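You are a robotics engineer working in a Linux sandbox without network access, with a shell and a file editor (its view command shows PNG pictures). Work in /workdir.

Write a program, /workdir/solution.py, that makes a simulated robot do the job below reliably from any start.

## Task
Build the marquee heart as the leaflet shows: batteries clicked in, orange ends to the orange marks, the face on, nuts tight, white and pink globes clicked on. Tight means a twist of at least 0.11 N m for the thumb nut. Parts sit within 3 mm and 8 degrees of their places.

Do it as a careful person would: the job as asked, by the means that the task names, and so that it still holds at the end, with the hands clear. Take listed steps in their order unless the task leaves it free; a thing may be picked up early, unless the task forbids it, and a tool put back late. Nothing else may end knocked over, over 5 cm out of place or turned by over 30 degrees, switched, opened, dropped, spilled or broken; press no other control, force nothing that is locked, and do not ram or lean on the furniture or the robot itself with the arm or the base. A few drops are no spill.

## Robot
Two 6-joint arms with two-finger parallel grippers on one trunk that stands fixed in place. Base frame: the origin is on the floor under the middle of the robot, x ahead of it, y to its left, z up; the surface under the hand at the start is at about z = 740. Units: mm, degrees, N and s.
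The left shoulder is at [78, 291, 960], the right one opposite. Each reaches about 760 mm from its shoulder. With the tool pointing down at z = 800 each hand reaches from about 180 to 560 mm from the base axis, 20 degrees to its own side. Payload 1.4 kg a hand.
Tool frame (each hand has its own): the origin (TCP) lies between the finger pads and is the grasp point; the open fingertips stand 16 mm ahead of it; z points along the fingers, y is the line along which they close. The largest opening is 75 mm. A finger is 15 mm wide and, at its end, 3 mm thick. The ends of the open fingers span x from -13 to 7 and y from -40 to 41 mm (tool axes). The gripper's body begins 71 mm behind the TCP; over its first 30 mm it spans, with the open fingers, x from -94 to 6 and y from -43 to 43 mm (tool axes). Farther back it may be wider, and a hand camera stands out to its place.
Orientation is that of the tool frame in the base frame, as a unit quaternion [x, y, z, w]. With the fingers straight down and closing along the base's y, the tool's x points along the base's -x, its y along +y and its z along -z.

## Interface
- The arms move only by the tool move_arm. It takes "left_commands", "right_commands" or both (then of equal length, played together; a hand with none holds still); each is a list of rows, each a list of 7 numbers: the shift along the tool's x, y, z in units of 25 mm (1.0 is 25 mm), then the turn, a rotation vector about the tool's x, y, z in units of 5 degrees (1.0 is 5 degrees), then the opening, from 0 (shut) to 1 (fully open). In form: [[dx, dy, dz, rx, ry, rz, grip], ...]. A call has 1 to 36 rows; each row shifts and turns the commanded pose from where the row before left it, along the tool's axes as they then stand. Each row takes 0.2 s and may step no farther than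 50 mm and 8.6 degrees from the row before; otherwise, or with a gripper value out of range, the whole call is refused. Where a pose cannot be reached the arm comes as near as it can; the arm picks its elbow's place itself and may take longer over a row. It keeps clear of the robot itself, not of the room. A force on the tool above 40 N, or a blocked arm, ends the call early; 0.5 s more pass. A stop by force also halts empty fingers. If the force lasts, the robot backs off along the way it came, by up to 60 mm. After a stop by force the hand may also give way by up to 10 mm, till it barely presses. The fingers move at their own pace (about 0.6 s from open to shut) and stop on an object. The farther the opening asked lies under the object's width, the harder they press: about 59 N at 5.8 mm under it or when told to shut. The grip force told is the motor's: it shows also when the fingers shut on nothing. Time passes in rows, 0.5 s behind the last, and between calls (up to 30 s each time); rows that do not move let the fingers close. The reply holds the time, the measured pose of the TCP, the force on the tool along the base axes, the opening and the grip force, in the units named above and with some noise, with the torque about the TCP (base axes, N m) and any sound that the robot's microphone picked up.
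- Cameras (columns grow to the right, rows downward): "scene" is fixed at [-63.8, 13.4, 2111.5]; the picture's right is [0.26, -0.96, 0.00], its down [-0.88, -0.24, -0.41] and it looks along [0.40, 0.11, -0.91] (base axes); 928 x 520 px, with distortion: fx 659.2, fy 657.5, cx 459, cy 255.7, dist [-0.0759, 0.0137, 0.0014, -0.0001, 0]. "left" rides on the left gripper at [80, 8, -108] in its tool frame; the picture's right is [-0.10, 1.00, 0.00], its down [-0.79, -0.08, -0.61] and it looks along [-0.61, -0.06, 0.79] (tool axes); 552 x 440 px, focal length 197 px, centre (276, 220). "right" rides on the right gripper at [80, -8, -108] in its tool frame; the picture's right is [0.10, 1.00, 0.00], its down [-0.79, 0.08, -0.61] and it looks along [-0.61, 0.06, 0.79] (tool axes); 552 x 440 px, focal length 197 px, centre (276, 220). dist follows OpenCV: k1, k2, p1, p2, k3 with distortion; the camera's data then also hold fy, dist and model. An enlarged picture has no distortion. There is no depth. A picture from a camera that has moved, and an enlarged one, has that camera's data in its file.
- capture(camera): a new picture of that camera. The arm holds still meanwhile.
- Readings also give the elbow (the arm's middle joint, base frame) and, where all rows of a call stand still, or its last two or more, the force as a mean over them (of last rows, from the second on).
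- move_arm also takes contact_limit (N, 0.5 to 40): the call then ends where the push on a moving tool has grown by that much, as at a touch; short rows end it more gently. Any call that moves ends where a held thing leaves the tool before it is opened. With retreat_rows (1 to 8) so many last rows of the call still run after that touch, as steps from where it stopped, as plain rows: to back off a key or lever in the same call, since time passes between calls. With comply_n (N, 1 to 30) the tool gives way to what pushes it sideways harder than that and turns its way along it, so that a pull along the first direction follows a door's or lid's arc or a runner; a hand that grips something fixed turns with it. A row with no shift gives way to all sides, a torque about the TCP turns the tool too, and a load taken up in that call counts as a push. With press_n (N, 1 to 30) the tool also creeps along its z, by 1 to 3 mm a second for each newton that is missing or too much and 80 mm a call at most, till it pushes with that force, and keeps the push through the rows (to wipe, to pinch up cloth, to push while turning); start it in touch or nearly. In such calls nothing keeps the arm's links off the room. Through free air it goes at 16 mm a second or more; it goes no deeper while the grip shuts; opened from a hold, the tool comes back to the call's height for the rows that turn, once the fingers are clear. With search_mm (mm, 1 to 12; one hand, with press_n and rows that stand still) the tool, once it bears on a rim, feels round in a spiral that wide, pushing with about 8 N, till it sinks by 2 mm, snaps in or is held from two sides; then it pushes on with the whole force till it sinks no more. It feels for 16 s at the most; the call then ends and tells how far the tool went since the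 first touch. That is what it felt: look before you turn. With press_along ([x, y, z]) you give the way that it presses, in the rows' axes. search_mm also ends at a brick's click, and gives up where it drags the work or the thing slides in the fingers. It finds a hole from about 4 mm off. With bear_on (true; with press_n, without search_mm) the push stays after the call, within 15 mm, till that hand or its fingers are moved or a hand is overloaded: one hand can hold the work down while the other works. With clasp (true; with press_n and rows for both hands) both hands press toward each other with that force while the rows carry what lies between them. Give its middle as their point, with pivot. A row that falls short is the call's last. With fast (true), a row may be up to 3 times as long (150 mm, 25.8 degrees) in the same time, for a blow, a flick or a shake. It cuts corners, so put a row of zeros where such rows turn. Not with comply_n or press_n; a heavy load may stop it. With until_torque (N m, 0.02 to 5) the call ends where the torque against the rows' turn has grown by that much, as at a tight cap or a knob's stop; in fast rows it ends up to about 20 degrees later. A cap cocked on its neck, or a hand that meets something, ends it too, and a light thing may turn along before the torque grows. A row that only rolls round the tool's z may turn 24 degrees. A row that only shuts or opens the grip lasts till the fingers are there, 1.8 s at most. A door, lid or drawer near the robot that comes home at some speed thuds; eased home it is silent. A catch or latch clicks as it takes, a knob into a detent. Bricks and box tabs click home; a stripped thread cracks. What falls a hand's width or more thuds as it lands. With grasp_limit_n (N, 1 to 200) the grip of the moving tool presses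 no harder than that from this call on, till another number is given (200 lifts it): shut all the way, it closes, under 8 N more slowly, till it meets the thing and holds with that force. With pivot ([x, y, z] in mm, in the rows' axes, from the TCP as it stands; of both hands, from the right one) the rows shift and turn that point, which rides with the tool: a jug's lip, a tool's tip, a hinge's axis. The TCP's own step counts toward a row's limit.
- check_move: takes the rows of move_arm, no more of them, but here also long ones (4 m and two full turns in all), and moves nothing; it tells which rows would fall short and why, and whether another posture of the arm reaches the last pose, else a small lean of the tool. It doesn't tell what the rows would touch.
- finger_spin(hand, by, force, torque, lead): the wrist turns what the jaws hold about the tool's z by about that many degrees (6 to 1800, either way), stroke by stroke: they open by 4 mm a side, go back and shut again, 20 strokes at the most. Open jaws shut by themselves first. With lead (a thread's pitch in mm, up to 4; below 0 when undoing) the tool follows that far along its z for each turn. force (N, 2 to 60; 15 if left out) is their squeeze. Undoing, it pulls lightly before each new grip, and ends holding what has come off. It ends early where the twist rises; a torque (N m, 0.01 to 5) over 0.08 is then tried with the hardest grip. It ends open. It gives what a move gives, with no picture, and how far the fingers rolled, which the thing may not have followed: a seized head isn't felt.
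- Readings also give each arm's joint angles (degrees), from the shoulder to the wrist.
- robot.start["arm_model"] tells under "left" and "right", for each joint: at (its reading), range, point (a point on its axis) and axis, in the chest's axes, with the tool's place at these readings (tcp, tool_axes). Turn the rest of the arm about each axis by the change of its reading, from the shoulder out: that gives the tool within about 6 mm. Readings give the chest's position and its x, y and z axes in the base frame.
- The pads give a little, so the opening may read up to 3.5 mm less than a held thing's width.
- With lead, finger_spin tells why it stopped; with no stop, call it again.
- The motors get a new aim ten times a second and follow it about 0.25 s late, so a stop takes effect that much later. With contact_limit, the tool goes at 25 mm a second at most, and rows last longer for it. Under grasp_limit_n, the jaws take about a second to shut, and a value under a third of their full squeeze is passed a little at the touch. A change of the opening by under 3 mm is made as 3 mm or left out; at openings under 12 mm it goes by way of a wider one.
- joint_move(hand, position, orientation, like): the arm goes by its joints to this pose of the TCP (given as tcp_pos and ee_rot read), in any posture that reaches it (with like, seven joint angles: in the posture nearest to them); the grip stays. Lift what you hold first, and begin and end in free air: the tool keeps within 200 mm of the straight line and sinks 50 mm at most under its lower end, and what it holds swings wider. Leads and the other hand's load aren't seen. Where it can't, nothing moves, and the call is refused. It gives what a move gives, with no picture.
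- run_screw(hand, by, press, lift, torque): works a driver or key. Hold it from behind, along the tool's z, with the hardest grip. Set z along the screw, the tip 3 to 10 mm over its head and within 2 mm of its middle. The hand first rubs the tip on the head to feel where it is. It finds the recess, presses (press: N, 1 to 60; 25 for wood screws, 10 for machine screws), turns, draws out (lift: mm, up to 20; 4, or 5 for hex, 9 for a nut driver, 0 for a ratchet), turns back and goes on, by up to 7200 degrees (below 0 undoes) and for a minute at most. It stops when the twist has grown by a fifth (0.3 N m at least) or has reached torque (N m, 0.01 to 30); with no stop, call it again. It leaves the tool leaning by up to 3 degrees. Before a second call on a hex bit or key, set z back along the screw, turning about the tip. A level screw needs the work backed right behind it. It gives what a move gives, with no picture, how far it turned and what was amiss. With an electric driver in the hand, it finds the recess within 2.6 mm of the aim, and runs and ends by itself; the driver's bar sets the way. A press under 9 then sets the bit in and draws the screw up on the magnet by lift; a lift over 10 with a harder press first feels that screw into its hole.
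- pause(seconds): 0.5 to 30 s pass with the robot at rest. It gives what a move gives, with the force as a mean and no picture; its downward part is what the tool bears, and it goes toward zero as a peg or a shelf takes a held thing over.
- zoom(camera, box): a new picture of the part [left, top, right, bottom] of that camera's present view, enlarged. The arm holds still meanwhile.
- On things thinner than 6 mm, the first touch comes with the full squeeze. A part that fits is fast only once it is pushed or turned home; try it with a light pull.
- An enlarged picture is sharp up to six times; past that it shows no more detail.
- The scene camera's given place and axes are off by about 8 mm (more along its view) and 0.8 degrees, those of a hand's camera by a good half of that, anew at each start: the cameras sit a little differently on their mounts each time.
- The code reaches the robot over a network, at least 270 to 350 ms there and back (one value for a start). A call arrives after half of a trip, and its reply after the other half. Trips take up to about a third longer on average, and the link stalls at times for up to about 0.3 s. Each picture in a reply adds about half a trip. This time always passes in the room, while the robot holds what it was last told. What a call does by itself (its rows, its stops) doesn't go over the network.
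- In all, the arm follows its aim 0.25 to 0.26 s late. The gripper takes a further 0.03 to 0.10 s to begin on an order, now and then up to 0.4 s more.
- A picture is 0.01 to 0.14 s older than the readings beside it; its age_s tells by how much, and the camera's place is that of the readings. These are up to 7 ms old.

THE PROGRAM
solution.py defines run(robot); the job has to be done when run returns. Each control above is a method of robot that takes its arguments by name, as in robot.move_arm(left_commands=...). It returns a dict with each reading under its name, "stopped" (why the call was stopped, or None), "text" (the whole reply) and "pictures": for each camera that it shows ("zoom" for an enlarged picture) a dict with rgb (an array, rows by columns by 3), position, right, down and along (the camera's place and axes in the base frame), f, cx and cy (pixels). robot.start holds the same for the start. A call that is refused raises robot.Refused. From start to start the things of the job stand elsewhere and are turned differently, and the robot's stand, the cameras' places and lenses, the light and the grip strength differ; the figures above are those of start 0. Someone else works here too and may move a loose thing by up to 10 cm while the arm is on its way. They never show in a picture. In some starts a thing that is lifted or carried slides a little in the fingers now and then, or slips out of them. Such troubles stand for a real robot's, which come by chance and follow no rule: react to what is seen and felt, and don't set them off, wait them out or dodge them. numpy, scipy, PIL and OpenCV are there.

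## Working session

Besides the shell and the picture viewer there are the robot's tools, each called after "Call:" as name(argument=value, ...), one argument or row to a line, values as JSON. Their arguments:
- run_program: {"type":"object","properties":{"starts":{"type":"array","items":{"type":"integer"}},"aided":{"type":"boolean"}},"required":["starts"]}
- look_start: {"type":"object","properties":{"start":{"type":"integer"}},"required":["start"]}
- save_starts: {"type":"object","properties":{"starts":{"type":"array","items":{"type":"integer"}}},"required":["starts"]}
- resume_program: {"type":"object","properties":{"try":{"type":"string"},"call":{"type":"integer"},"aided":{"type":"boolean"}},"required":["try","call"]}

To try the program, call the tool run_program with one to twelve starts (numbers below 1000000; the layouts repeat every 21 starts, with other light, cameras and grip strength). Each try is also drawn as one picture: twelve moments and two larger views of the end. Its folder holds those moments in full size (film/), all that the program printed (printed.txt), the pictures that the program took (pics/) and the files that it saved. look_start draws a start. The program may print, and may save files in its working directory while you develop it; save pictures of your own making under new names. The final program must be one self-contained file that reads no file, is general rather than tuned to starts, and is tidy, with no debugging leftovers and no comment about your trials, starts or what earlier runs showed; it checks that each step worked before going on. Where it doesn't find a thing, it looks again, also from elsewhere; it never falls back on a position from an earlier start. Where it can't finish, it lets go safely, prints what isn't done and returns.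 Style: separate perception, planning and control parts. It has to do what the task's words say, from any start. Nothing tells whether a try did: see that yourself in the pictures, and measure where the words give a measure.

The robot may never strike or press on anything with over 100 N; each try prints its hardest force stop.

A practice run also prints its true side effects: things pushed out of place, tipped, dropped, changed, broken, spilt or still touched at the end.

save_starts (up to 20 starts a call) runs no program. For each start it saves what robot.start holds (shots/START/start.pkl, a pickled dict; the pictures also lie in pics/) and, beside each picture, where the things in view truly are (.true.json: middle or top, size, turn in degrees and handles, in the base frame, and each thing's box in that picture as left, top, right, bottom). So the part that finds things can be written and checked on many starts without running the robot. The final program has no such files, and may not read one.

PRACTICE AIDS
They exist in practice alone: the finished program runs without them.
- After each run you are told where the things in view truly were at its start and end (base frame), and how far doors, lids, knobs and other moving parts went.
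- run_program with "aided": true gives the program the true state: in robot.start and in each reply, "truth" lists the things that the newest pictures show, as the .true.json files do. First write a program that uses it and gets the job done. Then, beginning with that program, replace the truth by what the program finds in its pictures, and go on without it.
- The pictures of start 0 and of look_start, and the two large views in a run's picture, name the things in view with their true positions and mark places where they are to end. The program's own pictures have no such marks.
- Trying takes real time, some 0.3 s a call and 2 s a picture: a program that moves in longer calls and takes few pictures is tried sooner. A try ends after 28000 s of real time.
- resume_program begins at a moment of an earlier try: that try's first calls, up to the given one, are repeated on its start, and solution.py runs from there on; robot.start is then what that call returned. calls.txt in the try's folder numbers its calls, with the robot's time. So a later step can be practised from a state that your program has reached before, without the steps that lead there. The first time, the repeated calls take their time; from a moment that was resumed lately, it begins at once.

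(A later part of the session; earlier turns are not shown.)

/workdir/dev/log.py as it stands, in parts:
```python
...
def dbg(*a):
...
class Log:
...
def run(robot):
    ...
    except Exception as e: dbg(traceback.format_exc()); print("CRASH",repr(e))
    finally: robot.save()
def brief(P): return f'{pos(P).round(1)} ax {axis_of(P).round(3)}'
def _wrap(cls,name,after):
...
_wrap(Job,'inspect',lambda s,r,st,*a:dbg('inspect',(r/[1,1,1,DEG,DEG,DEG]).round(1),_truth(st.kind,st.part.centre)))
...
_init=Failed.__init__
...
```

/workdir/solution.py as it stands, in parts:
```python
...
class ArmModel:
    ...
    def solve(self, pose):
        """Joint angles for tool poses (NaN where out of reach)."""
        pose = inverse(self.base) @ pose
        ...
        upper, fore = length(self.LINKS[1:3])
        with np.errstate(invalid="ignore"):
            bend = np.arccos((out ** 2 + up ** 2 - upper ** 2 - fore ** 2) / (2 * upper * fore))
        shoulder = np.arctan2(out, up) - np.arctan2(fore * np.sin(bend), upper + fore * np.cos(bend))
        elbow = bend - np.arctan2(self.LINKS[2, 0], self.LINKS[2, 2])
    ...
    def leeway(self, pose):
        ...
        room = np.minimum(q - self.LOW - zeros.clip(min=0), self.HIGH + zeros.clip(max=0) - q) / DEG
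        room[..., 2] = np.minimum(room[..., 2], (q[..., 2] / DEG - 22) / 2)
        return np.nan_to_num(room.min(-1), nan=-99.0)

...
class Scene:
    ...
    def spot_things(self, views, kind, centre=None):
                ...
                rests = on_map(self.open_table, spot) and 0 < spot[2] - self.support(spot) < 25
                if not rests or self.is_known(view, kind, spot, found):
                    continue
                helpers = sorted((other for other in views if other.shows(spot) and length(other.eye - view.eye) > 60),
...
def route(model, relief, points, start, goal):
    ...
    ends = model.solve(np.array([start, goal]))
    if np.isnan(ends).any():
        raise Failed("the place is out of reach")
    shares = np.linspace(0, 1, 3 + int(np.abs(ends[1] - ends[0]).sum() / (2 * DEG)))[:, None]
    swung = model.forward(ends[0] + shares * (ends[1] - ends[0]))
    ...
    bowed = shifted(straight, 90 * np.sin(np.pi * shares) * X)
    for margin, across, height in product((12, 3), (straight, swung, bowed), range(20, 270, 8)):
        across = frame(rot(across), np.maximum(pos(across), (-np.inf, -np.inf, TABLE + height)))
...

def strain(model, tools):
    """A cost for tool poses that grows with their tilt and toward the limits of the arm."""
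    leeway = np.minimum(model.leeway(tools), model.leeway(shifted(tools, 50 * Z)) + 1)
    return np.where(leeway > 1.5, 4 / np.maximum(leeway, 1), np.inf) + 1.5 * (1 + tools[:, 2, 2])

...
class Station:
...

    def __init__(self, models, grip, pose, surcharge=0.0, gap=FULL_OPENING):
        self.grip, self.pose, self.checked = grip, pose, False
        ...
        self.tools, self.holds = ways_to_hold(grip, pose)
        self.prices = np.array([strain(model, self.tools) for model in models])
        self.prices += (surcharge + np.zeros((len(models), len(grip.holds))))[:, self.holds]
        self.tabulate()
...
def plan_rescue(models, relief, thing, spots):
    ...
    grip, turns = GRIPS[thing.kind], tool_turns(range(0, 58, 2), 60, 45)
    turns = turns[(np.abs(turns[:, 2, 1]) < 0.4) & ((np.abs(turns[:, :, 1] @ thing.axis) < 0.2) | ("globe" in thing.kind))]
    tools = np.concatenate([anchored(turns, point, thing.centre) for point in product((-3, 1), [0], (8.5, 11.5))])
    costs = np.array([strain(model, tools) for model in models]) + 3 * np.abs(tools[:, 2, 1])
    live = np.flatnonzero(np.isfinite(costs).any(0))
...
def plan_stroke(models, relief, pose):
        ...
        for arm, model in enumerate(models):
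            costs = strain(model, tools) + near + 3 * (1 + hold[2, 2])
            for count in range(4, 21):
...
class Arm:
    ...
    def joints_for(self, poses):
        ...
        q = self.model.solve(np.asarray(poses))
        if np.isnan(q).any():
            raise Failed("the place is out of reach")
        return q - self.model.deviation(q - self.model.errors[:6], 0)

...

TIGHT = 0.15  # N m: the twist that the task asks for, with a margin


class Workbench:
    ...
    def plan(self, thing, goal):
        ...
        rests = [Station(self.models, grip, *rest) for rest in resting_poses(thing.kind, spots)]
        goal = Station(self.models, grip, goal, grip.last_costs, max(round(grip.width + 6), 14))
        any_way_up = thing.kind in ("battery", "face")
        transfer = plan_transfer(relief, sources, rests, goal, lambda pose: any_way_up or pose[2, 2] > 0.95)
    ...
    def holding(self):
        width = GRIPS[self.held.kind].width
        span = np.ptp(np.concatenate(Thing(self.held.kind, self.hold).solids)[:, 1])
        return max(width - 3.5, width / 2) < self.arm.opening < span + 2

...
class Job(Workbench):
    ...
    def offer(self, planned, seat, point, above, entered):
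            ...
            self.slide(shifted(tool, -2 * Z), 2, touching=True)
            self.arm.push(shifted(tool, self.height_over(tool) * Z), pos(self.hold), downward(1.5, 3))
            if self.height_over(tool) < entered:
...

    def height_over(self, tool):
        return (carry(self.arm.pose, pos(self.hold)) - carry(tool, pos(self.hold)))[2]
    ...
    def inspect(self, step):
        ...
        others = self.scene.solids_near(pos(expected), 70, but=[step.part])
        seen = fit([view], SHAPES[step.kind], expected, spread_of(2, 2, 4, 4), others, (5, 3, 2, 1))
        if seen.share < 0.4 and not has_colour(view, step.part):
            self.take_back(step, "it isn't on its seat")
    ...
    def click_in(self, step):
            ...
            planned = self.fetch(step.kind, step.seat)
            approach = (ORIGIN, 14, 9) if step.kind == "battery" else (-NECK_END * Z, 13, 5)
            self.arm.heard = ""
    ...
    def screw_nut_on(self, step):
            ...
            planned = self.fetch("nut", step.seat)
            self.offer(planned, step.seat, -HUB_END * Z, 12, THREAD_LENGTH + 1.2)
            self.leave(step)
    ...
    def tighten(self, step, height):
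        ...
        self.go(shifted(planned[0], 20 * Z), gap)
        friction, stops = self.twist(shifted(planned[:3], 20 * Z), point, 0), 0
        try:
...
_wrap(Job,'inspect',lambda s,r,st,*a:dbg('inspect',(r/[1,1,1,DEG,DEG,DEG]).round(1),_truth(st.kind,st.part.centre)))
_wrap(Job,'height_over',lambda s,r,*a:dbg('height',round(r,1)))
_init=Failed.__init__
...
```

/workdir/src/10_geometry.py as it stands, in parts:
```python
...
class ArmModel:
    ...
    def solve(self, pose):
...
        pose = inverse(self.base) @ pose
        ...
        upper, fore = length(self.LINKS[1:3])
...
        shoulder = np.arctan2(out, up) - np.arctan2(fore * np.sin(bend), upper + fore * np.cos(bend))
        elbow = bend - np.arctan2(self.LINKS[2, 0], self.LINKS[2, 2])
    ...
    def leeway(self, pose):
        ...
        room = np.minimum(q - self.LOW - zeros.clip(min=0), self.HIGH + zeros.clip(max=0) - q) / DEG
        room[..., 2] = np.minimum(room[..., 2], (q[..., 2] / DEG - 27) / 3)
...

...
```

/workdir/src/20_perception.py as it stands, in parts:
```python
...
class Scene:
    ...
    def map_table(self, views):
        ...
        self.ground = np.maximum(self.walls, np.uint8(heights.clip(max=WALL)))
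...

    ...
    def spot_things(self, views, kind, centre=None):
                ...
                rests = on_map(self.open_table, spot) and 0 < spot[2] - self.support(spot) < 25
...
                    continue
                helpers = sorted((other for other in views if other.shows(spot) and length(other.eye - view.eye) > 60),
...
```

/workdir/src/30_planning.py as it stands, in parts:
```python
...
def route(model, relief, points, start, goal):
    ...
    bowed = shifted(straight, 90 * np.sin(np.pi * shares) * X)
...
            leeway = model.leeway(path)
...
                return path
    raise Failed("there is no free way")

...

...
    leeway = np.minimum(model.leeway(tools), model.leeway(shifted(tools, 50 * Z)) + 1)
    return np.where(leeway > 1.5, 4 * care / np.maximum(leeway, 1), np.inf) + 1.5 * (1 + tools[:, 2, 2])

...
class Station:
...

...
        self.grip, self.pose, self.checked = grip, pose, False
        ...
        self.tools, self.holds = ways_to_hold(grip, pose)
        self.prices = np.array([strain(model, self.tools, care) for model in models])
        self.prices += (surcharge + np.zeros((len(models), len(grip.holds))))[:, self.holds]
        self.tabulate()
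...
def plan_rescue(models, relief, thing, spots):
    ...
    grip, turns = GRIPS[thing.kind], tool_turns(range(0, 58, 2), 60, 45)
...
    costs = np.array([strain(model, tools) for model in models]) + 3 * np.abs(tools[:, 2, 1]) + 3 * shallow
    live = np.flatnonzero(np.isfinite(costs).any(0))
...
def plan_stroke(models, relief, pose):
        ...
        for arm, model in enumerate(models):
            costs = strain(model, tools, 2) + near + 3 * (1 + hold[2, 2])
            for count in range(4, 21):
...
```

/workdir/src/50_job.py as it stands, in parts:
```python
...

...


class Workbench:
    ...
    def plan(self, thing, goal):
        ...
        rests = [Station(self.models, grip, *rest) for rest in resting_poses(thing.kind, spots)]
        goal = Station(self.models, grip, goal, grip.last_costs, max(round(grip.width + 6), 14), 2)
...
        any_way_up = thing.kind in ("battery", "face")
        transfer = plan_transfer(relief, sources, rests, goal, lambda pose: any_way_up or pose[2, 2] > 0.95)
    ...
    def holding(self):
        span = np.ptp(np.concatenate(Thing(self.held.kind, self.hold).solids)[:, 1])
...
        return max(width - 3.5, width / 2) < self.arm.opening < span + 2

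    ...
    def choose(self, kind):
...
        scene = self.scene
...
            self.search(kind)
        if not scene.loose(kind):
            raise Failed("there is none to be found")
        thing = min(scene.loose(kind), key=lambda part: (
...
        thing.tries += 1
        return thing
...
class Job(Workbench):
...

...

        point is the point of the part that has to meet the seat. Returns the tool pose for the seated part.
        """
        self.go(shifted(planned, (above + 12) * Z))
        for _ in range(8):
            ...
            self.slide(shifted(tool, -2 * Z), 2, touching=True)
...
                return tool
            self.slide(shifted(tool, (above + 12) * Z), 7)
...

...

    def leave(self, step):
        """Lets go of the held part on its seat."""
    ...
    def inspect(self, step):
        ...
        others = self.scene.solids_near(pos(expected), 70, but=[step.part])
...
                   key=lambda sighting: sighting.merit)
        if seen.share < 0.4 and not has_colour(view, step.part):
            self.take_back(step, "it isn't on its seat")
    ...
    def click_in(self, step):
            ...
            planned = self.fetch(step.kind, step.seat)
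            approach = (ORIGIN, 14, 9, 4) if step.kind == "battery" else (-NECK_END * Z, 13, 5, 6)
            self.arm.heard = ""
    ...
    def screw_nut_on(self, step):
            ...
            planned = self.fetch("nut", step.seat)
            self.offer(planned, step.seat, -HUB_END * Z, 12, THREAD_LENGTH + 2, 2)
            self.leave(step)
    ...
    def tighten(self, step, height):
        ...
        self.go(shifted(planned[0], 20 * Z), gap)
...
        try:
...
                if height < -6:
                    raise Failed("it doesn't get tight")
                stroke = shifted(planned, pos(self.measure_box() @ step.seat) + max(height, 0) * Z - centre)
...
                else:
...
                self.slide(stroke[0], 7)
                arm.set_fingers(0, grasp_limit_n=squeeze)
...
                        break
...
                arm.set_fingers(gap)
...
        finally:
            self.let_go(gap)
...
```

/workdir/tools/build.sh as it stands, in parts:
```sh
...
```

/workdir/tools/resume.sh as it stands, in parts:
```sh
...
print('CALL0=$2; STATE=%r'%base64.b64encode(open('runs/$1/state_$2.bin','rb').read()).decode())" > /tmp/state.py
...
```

View /tmp/m.png

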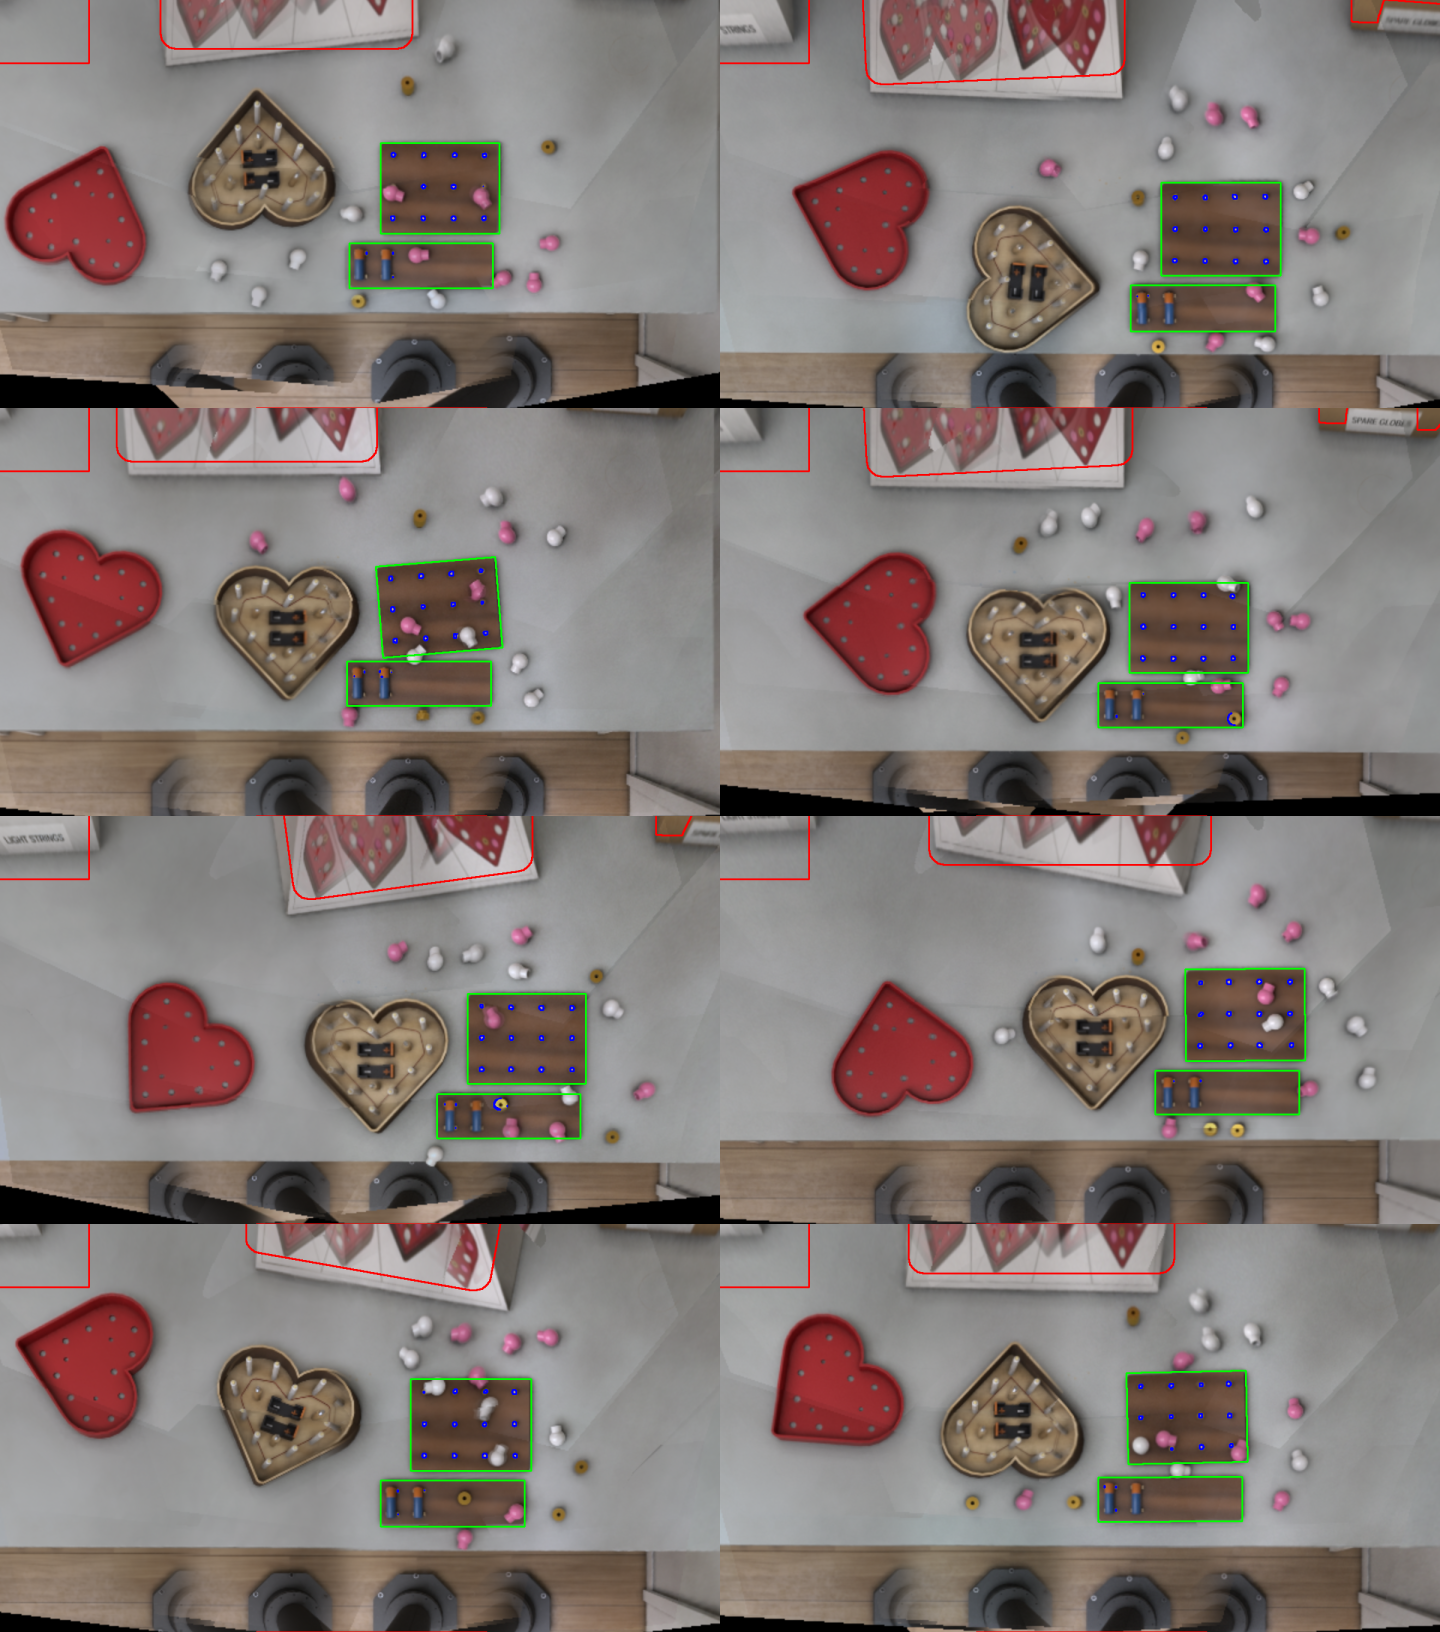

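```bash
cd /workdir && python - <<'E'
import sys; sys.path.insert(0,'/workdir/tools'); from rep import *
edit(G,'''"""Joint angles for tool poses (NaN where out of reach)."""''','''"""Joint angles for tool poses; toward those that are out of reach, the arm is all but stretched."""''',
'''        with np.errstate(invalid="ignore"):
            bend = np.arccos((out ** 2 + up ** 2 - upper ** 2 - fore ** 2) / (2 * upper * fore))
''','''        bend = np.arccos(np.clip((out ** 2 + up ** 2 - upper ** 2 - fore ** 2) / (2 * upper * fore), -1, 0.98))
''',
'''(q[..., 2] / DEG - 22) / 2)
        return np.nan_to_num(room.min(-1), nan=-99.0)''','''(q[..., 2] / DEG - 27) / 3)
        return room.min(-1)''')
edit(C,'''        if np.isnan(q).any():
            raise Failed("the place is out of reach")
''','')
edit(PL,'''    if np.isnan(ends).any():
        raise Failed("the place is out of reach")
''','',
('''    for margin, across, height in product((12, 3)''','''    raise Failed("there is no free way")'''),
'''    for (margin, lowest, checked), across in product(((12, 20, slice(None)), (3, 20, slice(None)), (1, 140, slice(5, -3))),
                                                     (straight, swung, bowed)):
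        for height in range(lowest, 270, 8):
            raised = frame(rot(across), np.maximum(pos(across), (-np.inf, -np.inf, TABLE + height)))
            path = np.concatenate([[start], line(start, raised[0], 3), raised, line(raised[-1], goal, 3)])
            leeway = model.leeway(path)
            if (leeway.min() >= min(leeway[0] - 1, leeway[-1] - 1, 0)
                    and (relief.clearance(raised, points)[checked] >= margin).all()):
                return path
''',
'''    turns = turns[(np.abs(turns[:, 2, 1]) < 0.4) & ((np.abs(turns[:, :, 1] @ thing.axis) < 0.2) | ("globe" in thing.kind))]
    tools = np.concatenate([anchored(turns, point, thing.centre) for point in product((-3, 1), [0], (8.5, 11.5))])
''','''    endways = np.abs(turns[:, :, 1] @ thing.axis)
    steady = {"battery": endways < 0.2, "nut": (endways < 0.2) | (endways > 0.97)}.get(thing.kind, True)
    turns = turns[(np.abs(turns[:, 2, 1]) < 0.4) & steady]
    tools = np.concatenate([anchored(turns, point, thing.centre) for point in product((-3, 1), [0], (8.5, 11.5, 14))])
    shallow = carry(inverse(tools), thing.centre)[:, 2] > 12
''',
'''for model in models]) + 3 * np.abs(tools[:, 2, 1])''','''for model in models]) + 3 * np.abs(tools[:, 2, 1]) + 3 * shallow''',
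'''    def __init__(self, models, grip, pose, surcharge=0.0, gap=FULL_OPENING):''','''    def __init__(self, models, grip, pose, surcharge=0.0, gap=FULL_OPENING, care=1):''',
'''np.array([strain(model, self.tools) for model in models])
        self.prices +=''','''np.array([strain(model, self.tools, care) for model in models])
        self.prices +=''',
'''def strain(model, tools):
    """A cost for tool poses that grows with their tilt and toward the limits of the arm."""''',
'''def strain(model, tools, care=1):
    """A cost for tool poses that grows with their tilt and, by the care needed, toward the limits of the arm."""''',
'''4 / np.maximum(leeway, 1), np.inf)''','''4 * care / np.maximum(leeway, 1), np.inf)''',
'''costs = strain(model, tools) + near''','''costs = strain(model, tools, 2) + near''')
edit(PE,'''        self.open_table = table & (self.ground < 30)''','''        self.open_table = table & (self.ground < 30) & (x < 830)''',
'''                if not rests or self.is_known(view, kind, spot, found):
''','''                among_posts = kind != "battery" and self.support(spot) == TABLE + BOX_FLOOR
                if not rests or among_posts or self.is_known(view, kind, spot, found):
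''')
edit(J,'''TIGHT = 0.15  # N m: the twist that the task asks for, with a margin
''','''SNUG, TIGHT = 0.09, 0.15  # N m: a nut begins to bear; the twist that the task asks for, with a margin
''',
'''max(round(grip.width + 6), 14))
''','''max(round(grip.width + 6), 14), 2)
        goal.check(relief)
        if np.isinf(goal.costs).all():
            raise Failed("no hand can get at its seat")
''',
'''        width = GRIPS[self.held.kind].width
        span = np.ptp(np.concatenate(Thing(self.held.kind, self.hold).solids)[:, 1])
''','''        span = np.ptp(np.concatenate(Thing(self.held.kind, self.hold).solids)[:, 1])
        width = min(GRIPS[self.held.kind].width, 2 * NUT_HALF if span < 19 else np.inf)
''',
('''        """A loose part of a kind: by''','''        thing.tries += 1'''),
'''        """A loose part of a kind: by preference one that is little tried, lies on the heart, is well seen and near."""
        scene = self.scene
        if kind in PARTS and all(part.tries > 1 for part in scene.loose(kind)):
            self.search(kind)
        if not scene.loose(kind):
            raise Failed("there is none to be found")
        thing = min(scene.loose(kind), key=lambda part: (
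            part.tries - 2.5 * (part.centre[2] > TABLE + DECK) + (part.quality < 0.65), length(part.centre - scene.box.centre)))
''',
('''    def offer(self''','''        self.go(shifted(planned, (above'''),
'''    def offer(self, planned, seat, point, above, entered, aside):
        """Lowers the held part from a height above its seat till it is less than entered over it and aside from it.

        point is the point of the part that has to meet the seat. Returns the tool pose for the seated part.
        """
''',
('''            self.arm.push(shifted(tool, self.height_over''','''                return tool'''),
'''            self.arm.push(shifted(tool, self.offset_from(tool, point)[2] * Z), pos(self.hold), downward(1.5, 3))
            offset = self.offset_from(tool, point)
            if offset[2] < entered and length(offset[:2]) < aside:
''',
('''    def height_over''','''    def leave'''),
'''    def offset_from(self, tool, point):
        return carry(self.arm.pose @ self.hold, point) - carry(tool @ self.hold, point)

''',
'''(ORIGIN, 14, 9) if step.kind == "battery" else (-NECK_END * Z, 13, 5)''','''(ORIGIN, 14, 9, 4) if step.kind == "battery" else (-NECK_END * Z, 13, 5, 6)''',
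'''12, THREAD_LENGTH + 1.2)''','''12, THREAD_LENGTH + 2, 2)''',
'''        seen = fit([view], SHAPES[step.kind], expected, spread_of(2, 2, 4, 4), others, (5, 3, 2, 1))
''','''        seen = max((fit([view], SHAPES[step.kind], shifted(expected, height * Z), spread_of(1.5, 2, 4, 4), others, reaches)
                    for height, reaches in ((0, (5, 3, 2, 1)), (0, (2, 1)), (2.5, (2, 1)), (5, (2, 1)))),
                   key=lambda sighting: sighting.merit)
''',
('''        friction, stops = self.twist''','''        finally:'''),
'''        friction, twist, times_tight = self.twist(shifted(planned[:5], 20 * Z), point, 0), 0, 0
        try:
            while times_tight < 2:
                if height < -6:
                    raise Failed("it doesn't get tight")
                stroke = shifted(planned, pos(self.measure_box() @ step.seat) + max(height, 0) * Z - centre)
                if twist > SNUG or height < -4:
                    stroke, squeeze, press = stroke[:4], 45, 12
                else:
                    squeeze, press = (14, 5) if height > 1 else (28, 8)
                self.slide(stroke[0], 7)
                arm.set_fingers(0, grasp_limit_n=squeeze)
                if abs(arm.opening - 2 * NUT_RADIUS) > 3.5:
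                    raise Failed("it isn't between the fingers")
                for piece in np.array_split(range(len(stroke)), 1 if height > 1 else len(stroke) // 7 + 1):
                    twist, last = self.twist(stroke[piece], point, press) - friction, piece[-1]
                    if twist > SNUG:
                        break
                times_tight += twist > TIGHT
                height -= THREAD_PITCH * max(last - 2, 1) * STROKE_STEP / 360
                arm.push(stroke[last], point, downward(2, 0))
                arm.set_fingers(gap)
                arm.follow(stroke[last::-1], touching=True)
''')
edit('dev/log.py',"_wrap(Job,'height_over',lambda s,r,*a:dbg('height',round(r,1)))","_wrap(Job,'offset_from',lambda s,r,*a:dbg('offset',r.round(1)))")
E
cat dev/t_far.py | head -40; cat dev/t_plan.py | head -50
```

```text
exec(open('/workdir/dev/load.py').read())
for r in [CRUNS[int(sys.argv[1])]]:
    S,M=pickle.load(open(f'/workdir/dev/scene_{r}.pkl','rb')); B=Job.__new__(Job); B.scene=S; B.models=M; B.held=None
    t=max((t for t in S.parts if 'globe' in t.kind),key=lambda t:min(length((t.centre-pos(m.base))[:2]) for m in M))
    S.parts=[t]; S.face.seat=leaflet_steps()[2].seat; S.move_box(S.box.pose)
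    if r.endswith('t3'): S.parts+=[Thing(s.kind,S.box.pose@s.seat) for s in leaflet_steps()[6:17]]
    R=B.relief(t); sp=free_spots(S,R)
    for az in range(0,360,30):
        t.pose=frame_along(about(Z,az*DEG)@about(Y,83*DEG)@Z,t.centre); t0=time.time(); p=plan_rescue(M,R,t,sp)
        if not p: print(az,None); continue
        h=inverse(p.pick)@t.pose; pts=hand_points(p.gap); T=p.pick[None]
        try: route(M[p.arm],R,pts,shifted(p.place,80*Z),shifted(p.pick,45*way_out(p.pick))); route(M[p.arm],R,pts,shifted(p.pick,40*Z),shifted(p.place,25*Z)); ok='route'
        except Failed as e: ok=e
        print(az,'LR'[p.arm],f'tilt {np.degrees(np.arccos(-p.pick[2,2])):.0f} cant {np.degrees(np.arcsin(p.pick[2,1])):.0f}',pos(h),axis_of(h),'lee %.1f'%M[p.arm].leeway(p.pick),'clr',R.clearance(T,pts[pts[:,2]>-12]),R.clearance(T,pts[pts[:,2]<=-12]),pos(p.target).round(),ok,f'{time.time()-t0:.1f}s',flush=True)
exec(open('/workdir/dev/mock.py').read())
for s in map(int,sys.argv[1:]):
    S,M,st=layout(s); B=Job.__new__(Job); B.scene=S; B.models=M; B.held=None; S.front=int(GRID[S.open_table][:,0].min()); out=[]; t0=time.time(); n=0
    for k,a in enumerate((Z,at_height(circle(7)[s%7],0),-Z)): S.parts.append(Thing('nut',frame_along(a,free_spots(S,B.relief())[k][0]+10*Z)))
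    for step in leaflet_steps():
        if step.kind=='battery': step.seat=frame_along(X,pos(step.seat))
        if not S.loose(step.kind): continue
        t=B.choose(step.kind); txt=step.kind[0]+':'
        try:
            for i in range(6):
                p=B.plan(t,S.box.pose@step.seat); n+=1; txt+='LR'[p.arm]; t.pose=p.target
                if p.last: break
            if step.kind=='nut': a,T=plan_stroke(M,B.relief(t),t.pose); txt+=f'({"LR"[a]}{len(T)},{np.degrees(np.arccos(-T[0,2,2].clip(-1,1))):.0f})'
        except (Failed,AttributeError) as e: txt+=f'!!{t.centre.round()}'
        t.seat=step.seat; S.move_box(S.box.pose); out.append(txt)
    print(s,' '.join(out),f'{(time.time()-t0)/n:.1f}s',flush=True)
```

```bash
cd /workdir && python - <<'E'
import sys; sys.path.insert(0,'/workdir/tools'); from rep import *
edit(J,'''min(GRIPS[self.held.kind].width, 2 * NUT_HALF if span < 19 else np.inf)''','''min(GRIPS[self.held.kind].width, span)''')
E
export OMP_NUM_THREADS=1; (timeout 560 python dev/t_plan.py 0 3 7 12 17 10 8 1 > /tmp/p1.txt 2>&1 &  timeout 560 python dev/t_plan.py 2 4 5 6 9 11 13 14 > /tmp/p2.txt 2>&1; wait); cat /tmp/p1.txt /tmp/p2.txt
```

```text
0 b:L b:L f:L n:RLL(L14,23) n:RL(L20,8) n:RL(L20,15) w:LLL w:LLL w:LL w:LL w:RLLL w:RL p:RRL p:RRL p:RL p:RRL p:RRL p:RRL 0.6s
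3 b:L b:L f:L n:RLL(L20,8) n:RL(L20,8) n:RL(L20,8) w:RRL w:LL w:RL w:RL w:RL w:RRL p:LLL p:LL p:RL p:LLL p:RL p:RRL 0.4s
7 b:L b:L f:L n:LLL(L20,7) n:RL(L20,7) n:RL(L20,8) w:RL w:LL w:LLL w:RRL w:RL w:RRL p:RRL p:RR p:RL p:RRL p:RL p:RRL 0.4s
12 b:L b:L f:L n:RLL(L20,8) n:RL(L20,22) n:RL(L20,23) w:RRL w:RL w:RLL w:RRL w:RL w:RRL p:RRL p:RRL p:RL p:RRL p:RL p:RL 0.5s
17 b:L b:L f:L n:RLL(L17,23) n:RL(L20,8) n:R(L20,8) w:L w:RL w:RRL w:RLL w:RL w:RL p:LLL p:LL p:RL p:RRL p:RL p:RL 0.5s
10 b:L b:L f:L n:RLL(R20,8) n:RR(R20,15) n:R(L20,23) w:LLL w:RLR w:RRR w:RRR w:RL w:RL p:RRR p:RRR p:RRR p:RRR p:RLL p:RR 0.5s
8 b:L b:L f:L n:LLL(R20,8) n:RRR(R20,8) n:R(L20,8) w:RRR w:RRR w:RRR w:RRR w:RL w:RL p:LL p:RR p:RR p:RL p:RRL p:RR 0.5s
1 b:L b:L f:L n:RLL(L20,7) n:RL(L20,8) n:R(L20,0) w:RR w:RL w:!![ 676. -139.  752.] w:RRL w:RRL w:RL p:LLL p:RRL p:RL p:RRL p:RRL p:RRR 0.6s
2 b:L b:L f:L n:RLL(L20,8) n:LL(L20,8) n:R(L20,7) w:RL w:LLL w:LLL w:RL w:RRL w:RL p:RRL p:RRL p:RRL p:RL p:RL p:RL 0.7s
4 b:L b:L f:L n:LLL(L20,8) n:RL(L20,0) n:RL(L20,7) w:LLL w:LLL w:RRL w:RRL w:RL w:RL p:LL p:LL p:RL p:RRL p:RL p:RRL 0.6s
5 b:L b:L f:L n:LLL(L20,8) n:RR(R20,8) n:R(L20,8) w:LLL w:LL w:RRR w:RRL w:RL w:RRL p:LL p:RRR p:RR p:!![ 662. -195.  752.] p:RRL p:RL 0.5s
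6 b:L b:L f:L n:RLL(L20,0) n:RL(L20,0) n:RL(L20,0) w:RL w:LL w:RL w:RRL w:RRL w:RL p:RL p:RRL p:RL p:RRL p:RRL p:RL 0.5s
9 b:L b:L f:L n:RLL(L20,7) n:RL(L20,7) n:RL(L20,8) w:LLL w:RL w:RL w:RL w:RRL w:RL p:RRL p:LL p:RL p:RRL p:RL p:RRL 0.5s
11 b:L b:L f:L n:LLL(L20,8) n:RR(R20,8) n:R(L20,8) w:LLL w:RRR w:LLR w:RR w:RRL w:RL p:RRR p:RR p:RRR p:RR p:RL p:RRR 0.5s
13 b:L b:L f:L n:RLL(L20,0) n:RL(L20,8) n:RL(L20,8) w:LLL w:LLL w:LLL w:RRL w:RLL w:RL p:LLL p:RRL p:RL p:RRL p:RL p:RL 0.6s
14 b:L b:L f:L n:LLL(L20,7) n:RL(L20,7) n:RL(L20,8) w:RL w:LLL w:RL w:RL w:RL w:RRL p:RRL p:RRR p:RRL p:LL p:RL p:RRL 0.5s
```

```bash
cd /workdir && cat dev/mock.py | head -40; cat > /tmp/a.py <<'E'
exec(open('/workdir/dev/mock.py').read())
for s,c in ((1,(676,-139)),(5,(662,-195))):
    S,M,st=layout(s)
    for t in S.parts:
        if length(t.centre[:2]-c)<70: print(s,t.kind,t.centre,t.axis)
E
OMP_NUM_THREADS=1 python /tmp/a.py
```

```text
exec(open('/workdir/dev/load.py').read())
def layout(s):
    st=pickle.load(open(f'/workdir/shots/{s}/start.pkl','rb')); T=json.load(open(f'/workdir/shots/{s}/pics/000_scene.true.json'))['things']
    S=Scene(); rng=np.random.default_rng(s)
    for t in T:
        c=np.array(t['centre'])
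        if 'back' in t['name']: S.box=Thing('box',frame(about(Z,t['yaw']*DEG),at_height(c,TABLE)))
        elif 'face' in t['name']: S.face=Thing('face',frame(about(Z,t['yaw']*DEG),at_height(c,TABLE)))
        elif 'batt' in t['name']: S.parts.append(Thing('battery',frame_along(X,c)))
        elif 'globe' in t['name']:
            a=about(Z,rng.uniform(0,7))@about(Y,t['tilt']*DEG)@Z; S.parts.append(Thing(t['name'],frame_along(a,c+0.5*Z+3.6*a*(t['tilt']<10))))
    x,y=np.moveaxis(GRID,-1,0); far=max([S.box.centre[0]+170]+[t.centre[0]+28 for t in S.parts if abs(t.centre[1]-S.box.centre[1])<200])
    S.ground=np.maximum(S.walls,np.uint8((2.2*(x-far)*(abs(y-S.box.centre[1])<230)).clip(0,255)))
    S.open_table=(S.ground<30)&(x>[t for t in S.parts if t.kind=='battery'][0].centre[0]-80)
    return S,[ArmModel(h,st) for h in('left','right')],st
1 white globe [ 676.  -139.   752.5] [-0.57  0.82 -0.02]
1 pink globe [ 650.  -200.   752.5] [ 0.98  0.19 -0.02]
5 pink globe [ 662.  -195.   752.5] [-0.42  0.91 -0.02]
```

```bash
cd /workdir && cat > /tmp/a.py <<'E'
exec(open('/workdir/dev/mock.py').read())
for s,c in ((1,(676,-139)),(5,(662,-195)),(0,(742,-119)),(3,(706,39))):
    S,M,st=layout(s); B=Job.__new__(Job); B.scene=S; B.models=M; B.held=None
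    t=min(S.parts,key=lambda t:length(t.centre[:2]-c)); R=B.relief(t)
    print(s,[pos(m.base) for m in M], t.centre)
    for tilt in range(40,72,4):
        T=anchored(tool_turns([tilt],60,45),(0,0,10),t.centre); T=T[np.abs(T[:,2,1])<.4]
        lee=np.array([m.leeway(T) for m in M]).max(0); ok=lee>1.5
        print(tilt,lee.max().round(1),ok.sum(),np.isfinite(crowding(R,T[ok],np.full(ok.sum(),35))).sum() if ok.any() else 0,end=' | ')
    print()
E
OMP_NUM_THREADS=1 python /tmp/a.py; python - <<'E'
import pickle
for s in list(range(22))+[33,42]:
    st=pickle.load(open(f'/workdir/shots/{s}/start.pkl','rb')); print(s,st['chest position'][2],end='; ')
E
```

```text
1 [array([ 60., 300., 960.]), array([  60., -300.,  960.])] [ 676.  -139.   752.5]
40 10.0 121 0 | 44 12.4 130 0 | 48 14.6 134 0 | 52 16.4 135 0 | 56 17.8 132 0 | 60 19.1 128 0 | 64 20.2 130 0 | 68 21.0 123 0 | 
5 [array([ 60., 300., 960.]), array([  60., -300.,  960.])] [ 662.  -195.   752.5]
40 14.5 184 0 | 44 16.4 178 0 | 48 18.2 172 0 | 52 19.8 167 0 | 56 21.0 158 0 | 60 22.2 151 0 | 64 23.1 150 0 | 68 23.9 137 0 | 
0 [array([ 60., 300., 960.]), array([  60., -300.,  960.])] [ 742.  -119.   752.5]
40 -0.6 0 0 | 44 -0.6 0 0 | 48 -0.6 0 0 | 52 1.2 0 0 | 56 5.1 42 0 | 60 7.8 57 0 | 64 9.7 69 0 | 68 11.2 73 0 | 
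3 [array([ 60., 300., 960.]), array([  60., -300.,  960.])] [706.   39.  752.5]
40 -0.6 0 0 | 44 -0.6 0 0 | 48 -0.6 0 0 | 52 4.5 37 1 | 56 7.6 60 0 | 60 9.8 70 0 | 64 11.5 106 0 | 68 12.6 113 0 | 
0 959.9; 1 959.9; 2 959.9; 3 960.2; 4 960.1; 5 960.0; 6 960.1; 7 959.8; 8 959.9; 9 960.2; 10 960.0; 11 960.0; 12 960.0; 13 960.2; 14 960.2; 15 960.0; 16 960.1; 17 960.1; 18 959.8; 19 959.9; 20 960.1; 21 959.9; 33 959.9; 42 959.9; 
```

```bash
cd /workdir && export OMP_NUM_THREADS=1; (timeout 500 python dev/t_far.py 0 > /tmp/p1.txt 2>&1 &  timeout 500 python dev/t_far.py 1 > /tmp/p2.txt 2>&1; wait); cut -c1-130 /tmp/p1.txt /tmp/p2.txt
```

```text
0 R tilt 54 cant -8 [ 1.   0.  11.5] [-0.51 -0.59  0.62] lee 2.4 clr [3] [5] [ 436. -328.  753.] route 0.8s
30 R tilt 54 cant -8 [ 1.   0.  11.5] [-0.67 -0.12  0.73] lee 2.4 clr [3] [5] [ 436. -328.  753.] route 0.7s
60 R tilt 54 cant -8 [ 1.   0.  11.5] [-0.68  0.38  0.62] lee 2.4 clr [3] [5] [ 436. -328.  753.] route 0.7s
90 R tilt 54 cant -8 [ 1.   0.  11.5] [-0.53  0.78  0.33] lee 2.4 clr [3] [5] [ 436. -328.  753.] route 0.8s
120 R tilt 54 cant -8 [ 1.   0.  11.5] [-0.27  0.96 -0.07] lee 2.4 clr [3] [5] [ 436. -328.  753.] route 0.8s
150 R tilt 54 cant -8 [ 1.   0.  11.5] [ 0.04  0.88 -0.47] lee 2.4 clr [3] [5] [ 436. -328.  753.] route 0.7s
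180 R tilt 54 cant -8 [ 1.   0.  11.5] [ 0.31  0.56 -0.77] lee 2.4 clr [3] [5] [ 436. -328.  753.] route 0.7s
210 R tilt 54 cant -8 [ 1.   0.  11.5] [ 0.48  0.08 -0.87] lee 2.4 clr [3] [5] [ 436. -328.  753.] route 0.7s
240 R tilt 54 cant -8 [ 1.   0.  11.5] [ 0.49 -0.42 -0.77] lee 2.4 clr [3] [5] [ 436. -328.  753.] route 0.7s
270 R tilt 54 cant -8 [ 1.   0.  11.5] [ 0.34 -0.81 -0.47] lee 2.4 clr [3] [5] [ 436. -328.  753.] route 0.7s
300 R tilt 54 cant -8 [ 1.   0.  11.5] [ 0.08 -0.99 -0.07] lee 2.4 clr [3] [5] [ 436. -328.  753.] route 0.7s
330 R tilt 54 cant -8 [ 1.   0.  11.5] [-0.24 -0.91  0.33] lee 2.4 clr [3] [5] [ 436. -328.  753.] route 0.7s
0 L tilt 54 cant -2 [ 1.  -0.  11.5] [-0.56  0.65  0.53] lee 3.7 clr [5] [5] [420. 328. 753.] route 0.9s
30 L tilt 54 cant -2 [ 1.  -0.  11.5] [-0.31  0.93  0.18] lee 3.7 clr [5] [5] [420. 328. 753.] route 0.8s
60 L tilt 54 cant -2 [ 1.  -0.  11.5] [-0.01  0.97 -0.24] lee 3.7 clr [5] [5] [420. 328. 753.] route 0.8s
90 L tilt 54 cant -2 [ 1.  -0.  11.5] [ 0.27  0.75 -0.61] lee 3.7 clr [5] [5] [420. 328. 753.] route 0.8s
120 L tilt 54 cant -2 [ 1.  -0.  11.5] [ 0.45  0.32 -0.84] lee 3.7 clr [5] [5] [420. 328. 753.] route 0.8s
150 L tilt 54 cant -2 [ 1.  -0.  11.5] [ 0.48 -0.19 -0.86] lee 3.7 clr [5] [5] [420. 328. 753.] route 0.8s
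180 L tilt 54 cant -2 [ 1.  -0.  11.5] [ 0.36 -0.65 -0.67] lee 3.7 clr [5] [5] [420. 328. 753.] route 0.8s
210 L tilt 54 cant -2 [ 1.  -0.  11.5] [ 0.11 -0.94 -0.32] lee 3.7 clr [5] [5] [420. 328. 753.] route 0.8s
240 L tilt 54 cant -2 [ 1.  -0.  11.5] [-0.19 -0.98  0.1 ] lee 3.7 clr [5] [5] [420. 328. 753.] route 0.8s
270 L tilt 54 cant -2 [ 1.  -0.  11.5] [-0.46 -0.75  0.47] lee 3.7 clr [5] [5] [420. 328. 753.] route 0.8s
300 L tilt 54 cant -2 [ 1.  -0.  11.5] [-0.64 -0.33  0.69] lee 3.7 clr [5] [5] [420. 328. 753.] route 0.8s
330 L tilt 54 cant -2 [ 1.  -0.  11.5] [-0.68  0.18  0.71] lee 3.7 clr [5] [5] [420. 328. 753.] route 0.8s
```

```bash
cd /workdir && tools/build.sh dev/log.py && export OMP_NUM_THREADS=1; cat dev/dry.py | head -60; (timeout 500 python dev/dry.py 7 > /tmp/p1.txt 2>&1 &  timeout 500 python dev/dry.py 0 > /tmp/p2.txt 2>&1; wait); tail -n 8 /tmp/p1.txt /tmp/p2.txt | cut -c1-200
```

```text
# dry run of the built solution.py with perception and physics stubbed out: dry.py START...
import sys,os,pickle,json,time
exec(compile(open('/workdir/solution.py').read(),'solution.py','exec')); os.makedirs('/tmp/dry'+sys.argv[1],exist_ok=True); os.chdir('/tmp/dry'+sys.argv[1]); os.system('rm -f /tmp/dry%s/*'%sys.argv[1]+'')
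exec(open('/workdir/dev/mock.py').read().split('\n',1)[1])
N=[0,0]; JOB=[None]
def command(s,aims,hold,**o):
    rows=s.rows_through(aims); N[0]+=1; N[1]+=len(rows)+hold+4
    assert (length(rows[:,:3])<=2).all() and (length(rows[:,3:])<=1.72).all()
    if len(aims) and s.model.leeway(s.model.forward(np.array(aims))).min()<-1.5: sys.stdout.write(' LIMIT%.0f'%s.model.leeway(s.model.forward(np.array(aims))).min())
    s.aim=[s.aim,*aims][-1]; s.heard+='snap'; s.lim=o.get('grasp_limit_n',getattr(s,'lim',0)); return {'time':0,s.hand+'_grasp_force':0}
def note(s,r):
    s.reply=r; h=JOB[0] and JOB[0].held; s.opening=max(s.grip*75,GRIPS[h.kind if h else 'nut'].width if s.grip==0 else 0); s.force=np.zeros(3); s.torque=np.array([0,0,.3*(s.grip==0 and s.lim>20)])
def follow(s,poses,touching=False):
    q=s.joints_for(poses); s.note(s.command(q,1)); s.q=q[-1]; s.slack=np.zeros(6)
Arm.command,Arm.note,Arm.follow=command,note,follow
def look(s,points=None,least=184):
    if points is not None: zoom_box(s.model,s.lens,s.pose,points,least)
    N[0]+=1; return View(s.robot.start['pictures'][s.hand],s.tint,s.model,s.q,s.slack,s.opening)
Arm.look=look
def fit(views,shape,guess,*a,**k): return Sighting(views[-1],None,guess,None,100,1.)
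def spots(*a): return []
Scene.identify=lambda s,views,kind,spot,*a,**k: Thing(kind,min(JOB[0].scene.parts,key=lambda t:length(t.centre-spot)).pose,1.)
def has_colour(*a): return True
def locate_heart(views,kind,*a): return (JOB[0].scene.face if kind=='face' else JOB[0].scene.box).pose
def get_ready(B):
    JOB[0]=B; B.scene=S; S.front=int(GRID[S.open_table][:,0].min())
    for k,a in enumerate((Z,at_height(circle(7)[s%7],0),Z)): S.parts.append(Thing('nut',frame_along(a,free_spots(S,B.relief())[k+1][0]+10*Z)))
    return [X,X]
Workbench.get_ready=get_ready
class R: Refused=KeyError
for s in map(int,sys.argv[1:]):
    S,_,R.start=layout(s); JOB[0]=None; N[:]=0,0; t0=time.time(); sys.stdout.write(f'{s}: '); run(R); sys.stdout.write(f'   calls {N[0]} sim {N[1]*.2:.0f}s cpu {time.time()-t0:.0f}s\n')
==> /tmp/p1.txt <==
7: The heart is built.
   calls 757 sim 1259s cpu 47s

==> /tmp/p2.txt <==
0: The heart is built.
   calls 811 sim 1334s cpu 59s
```

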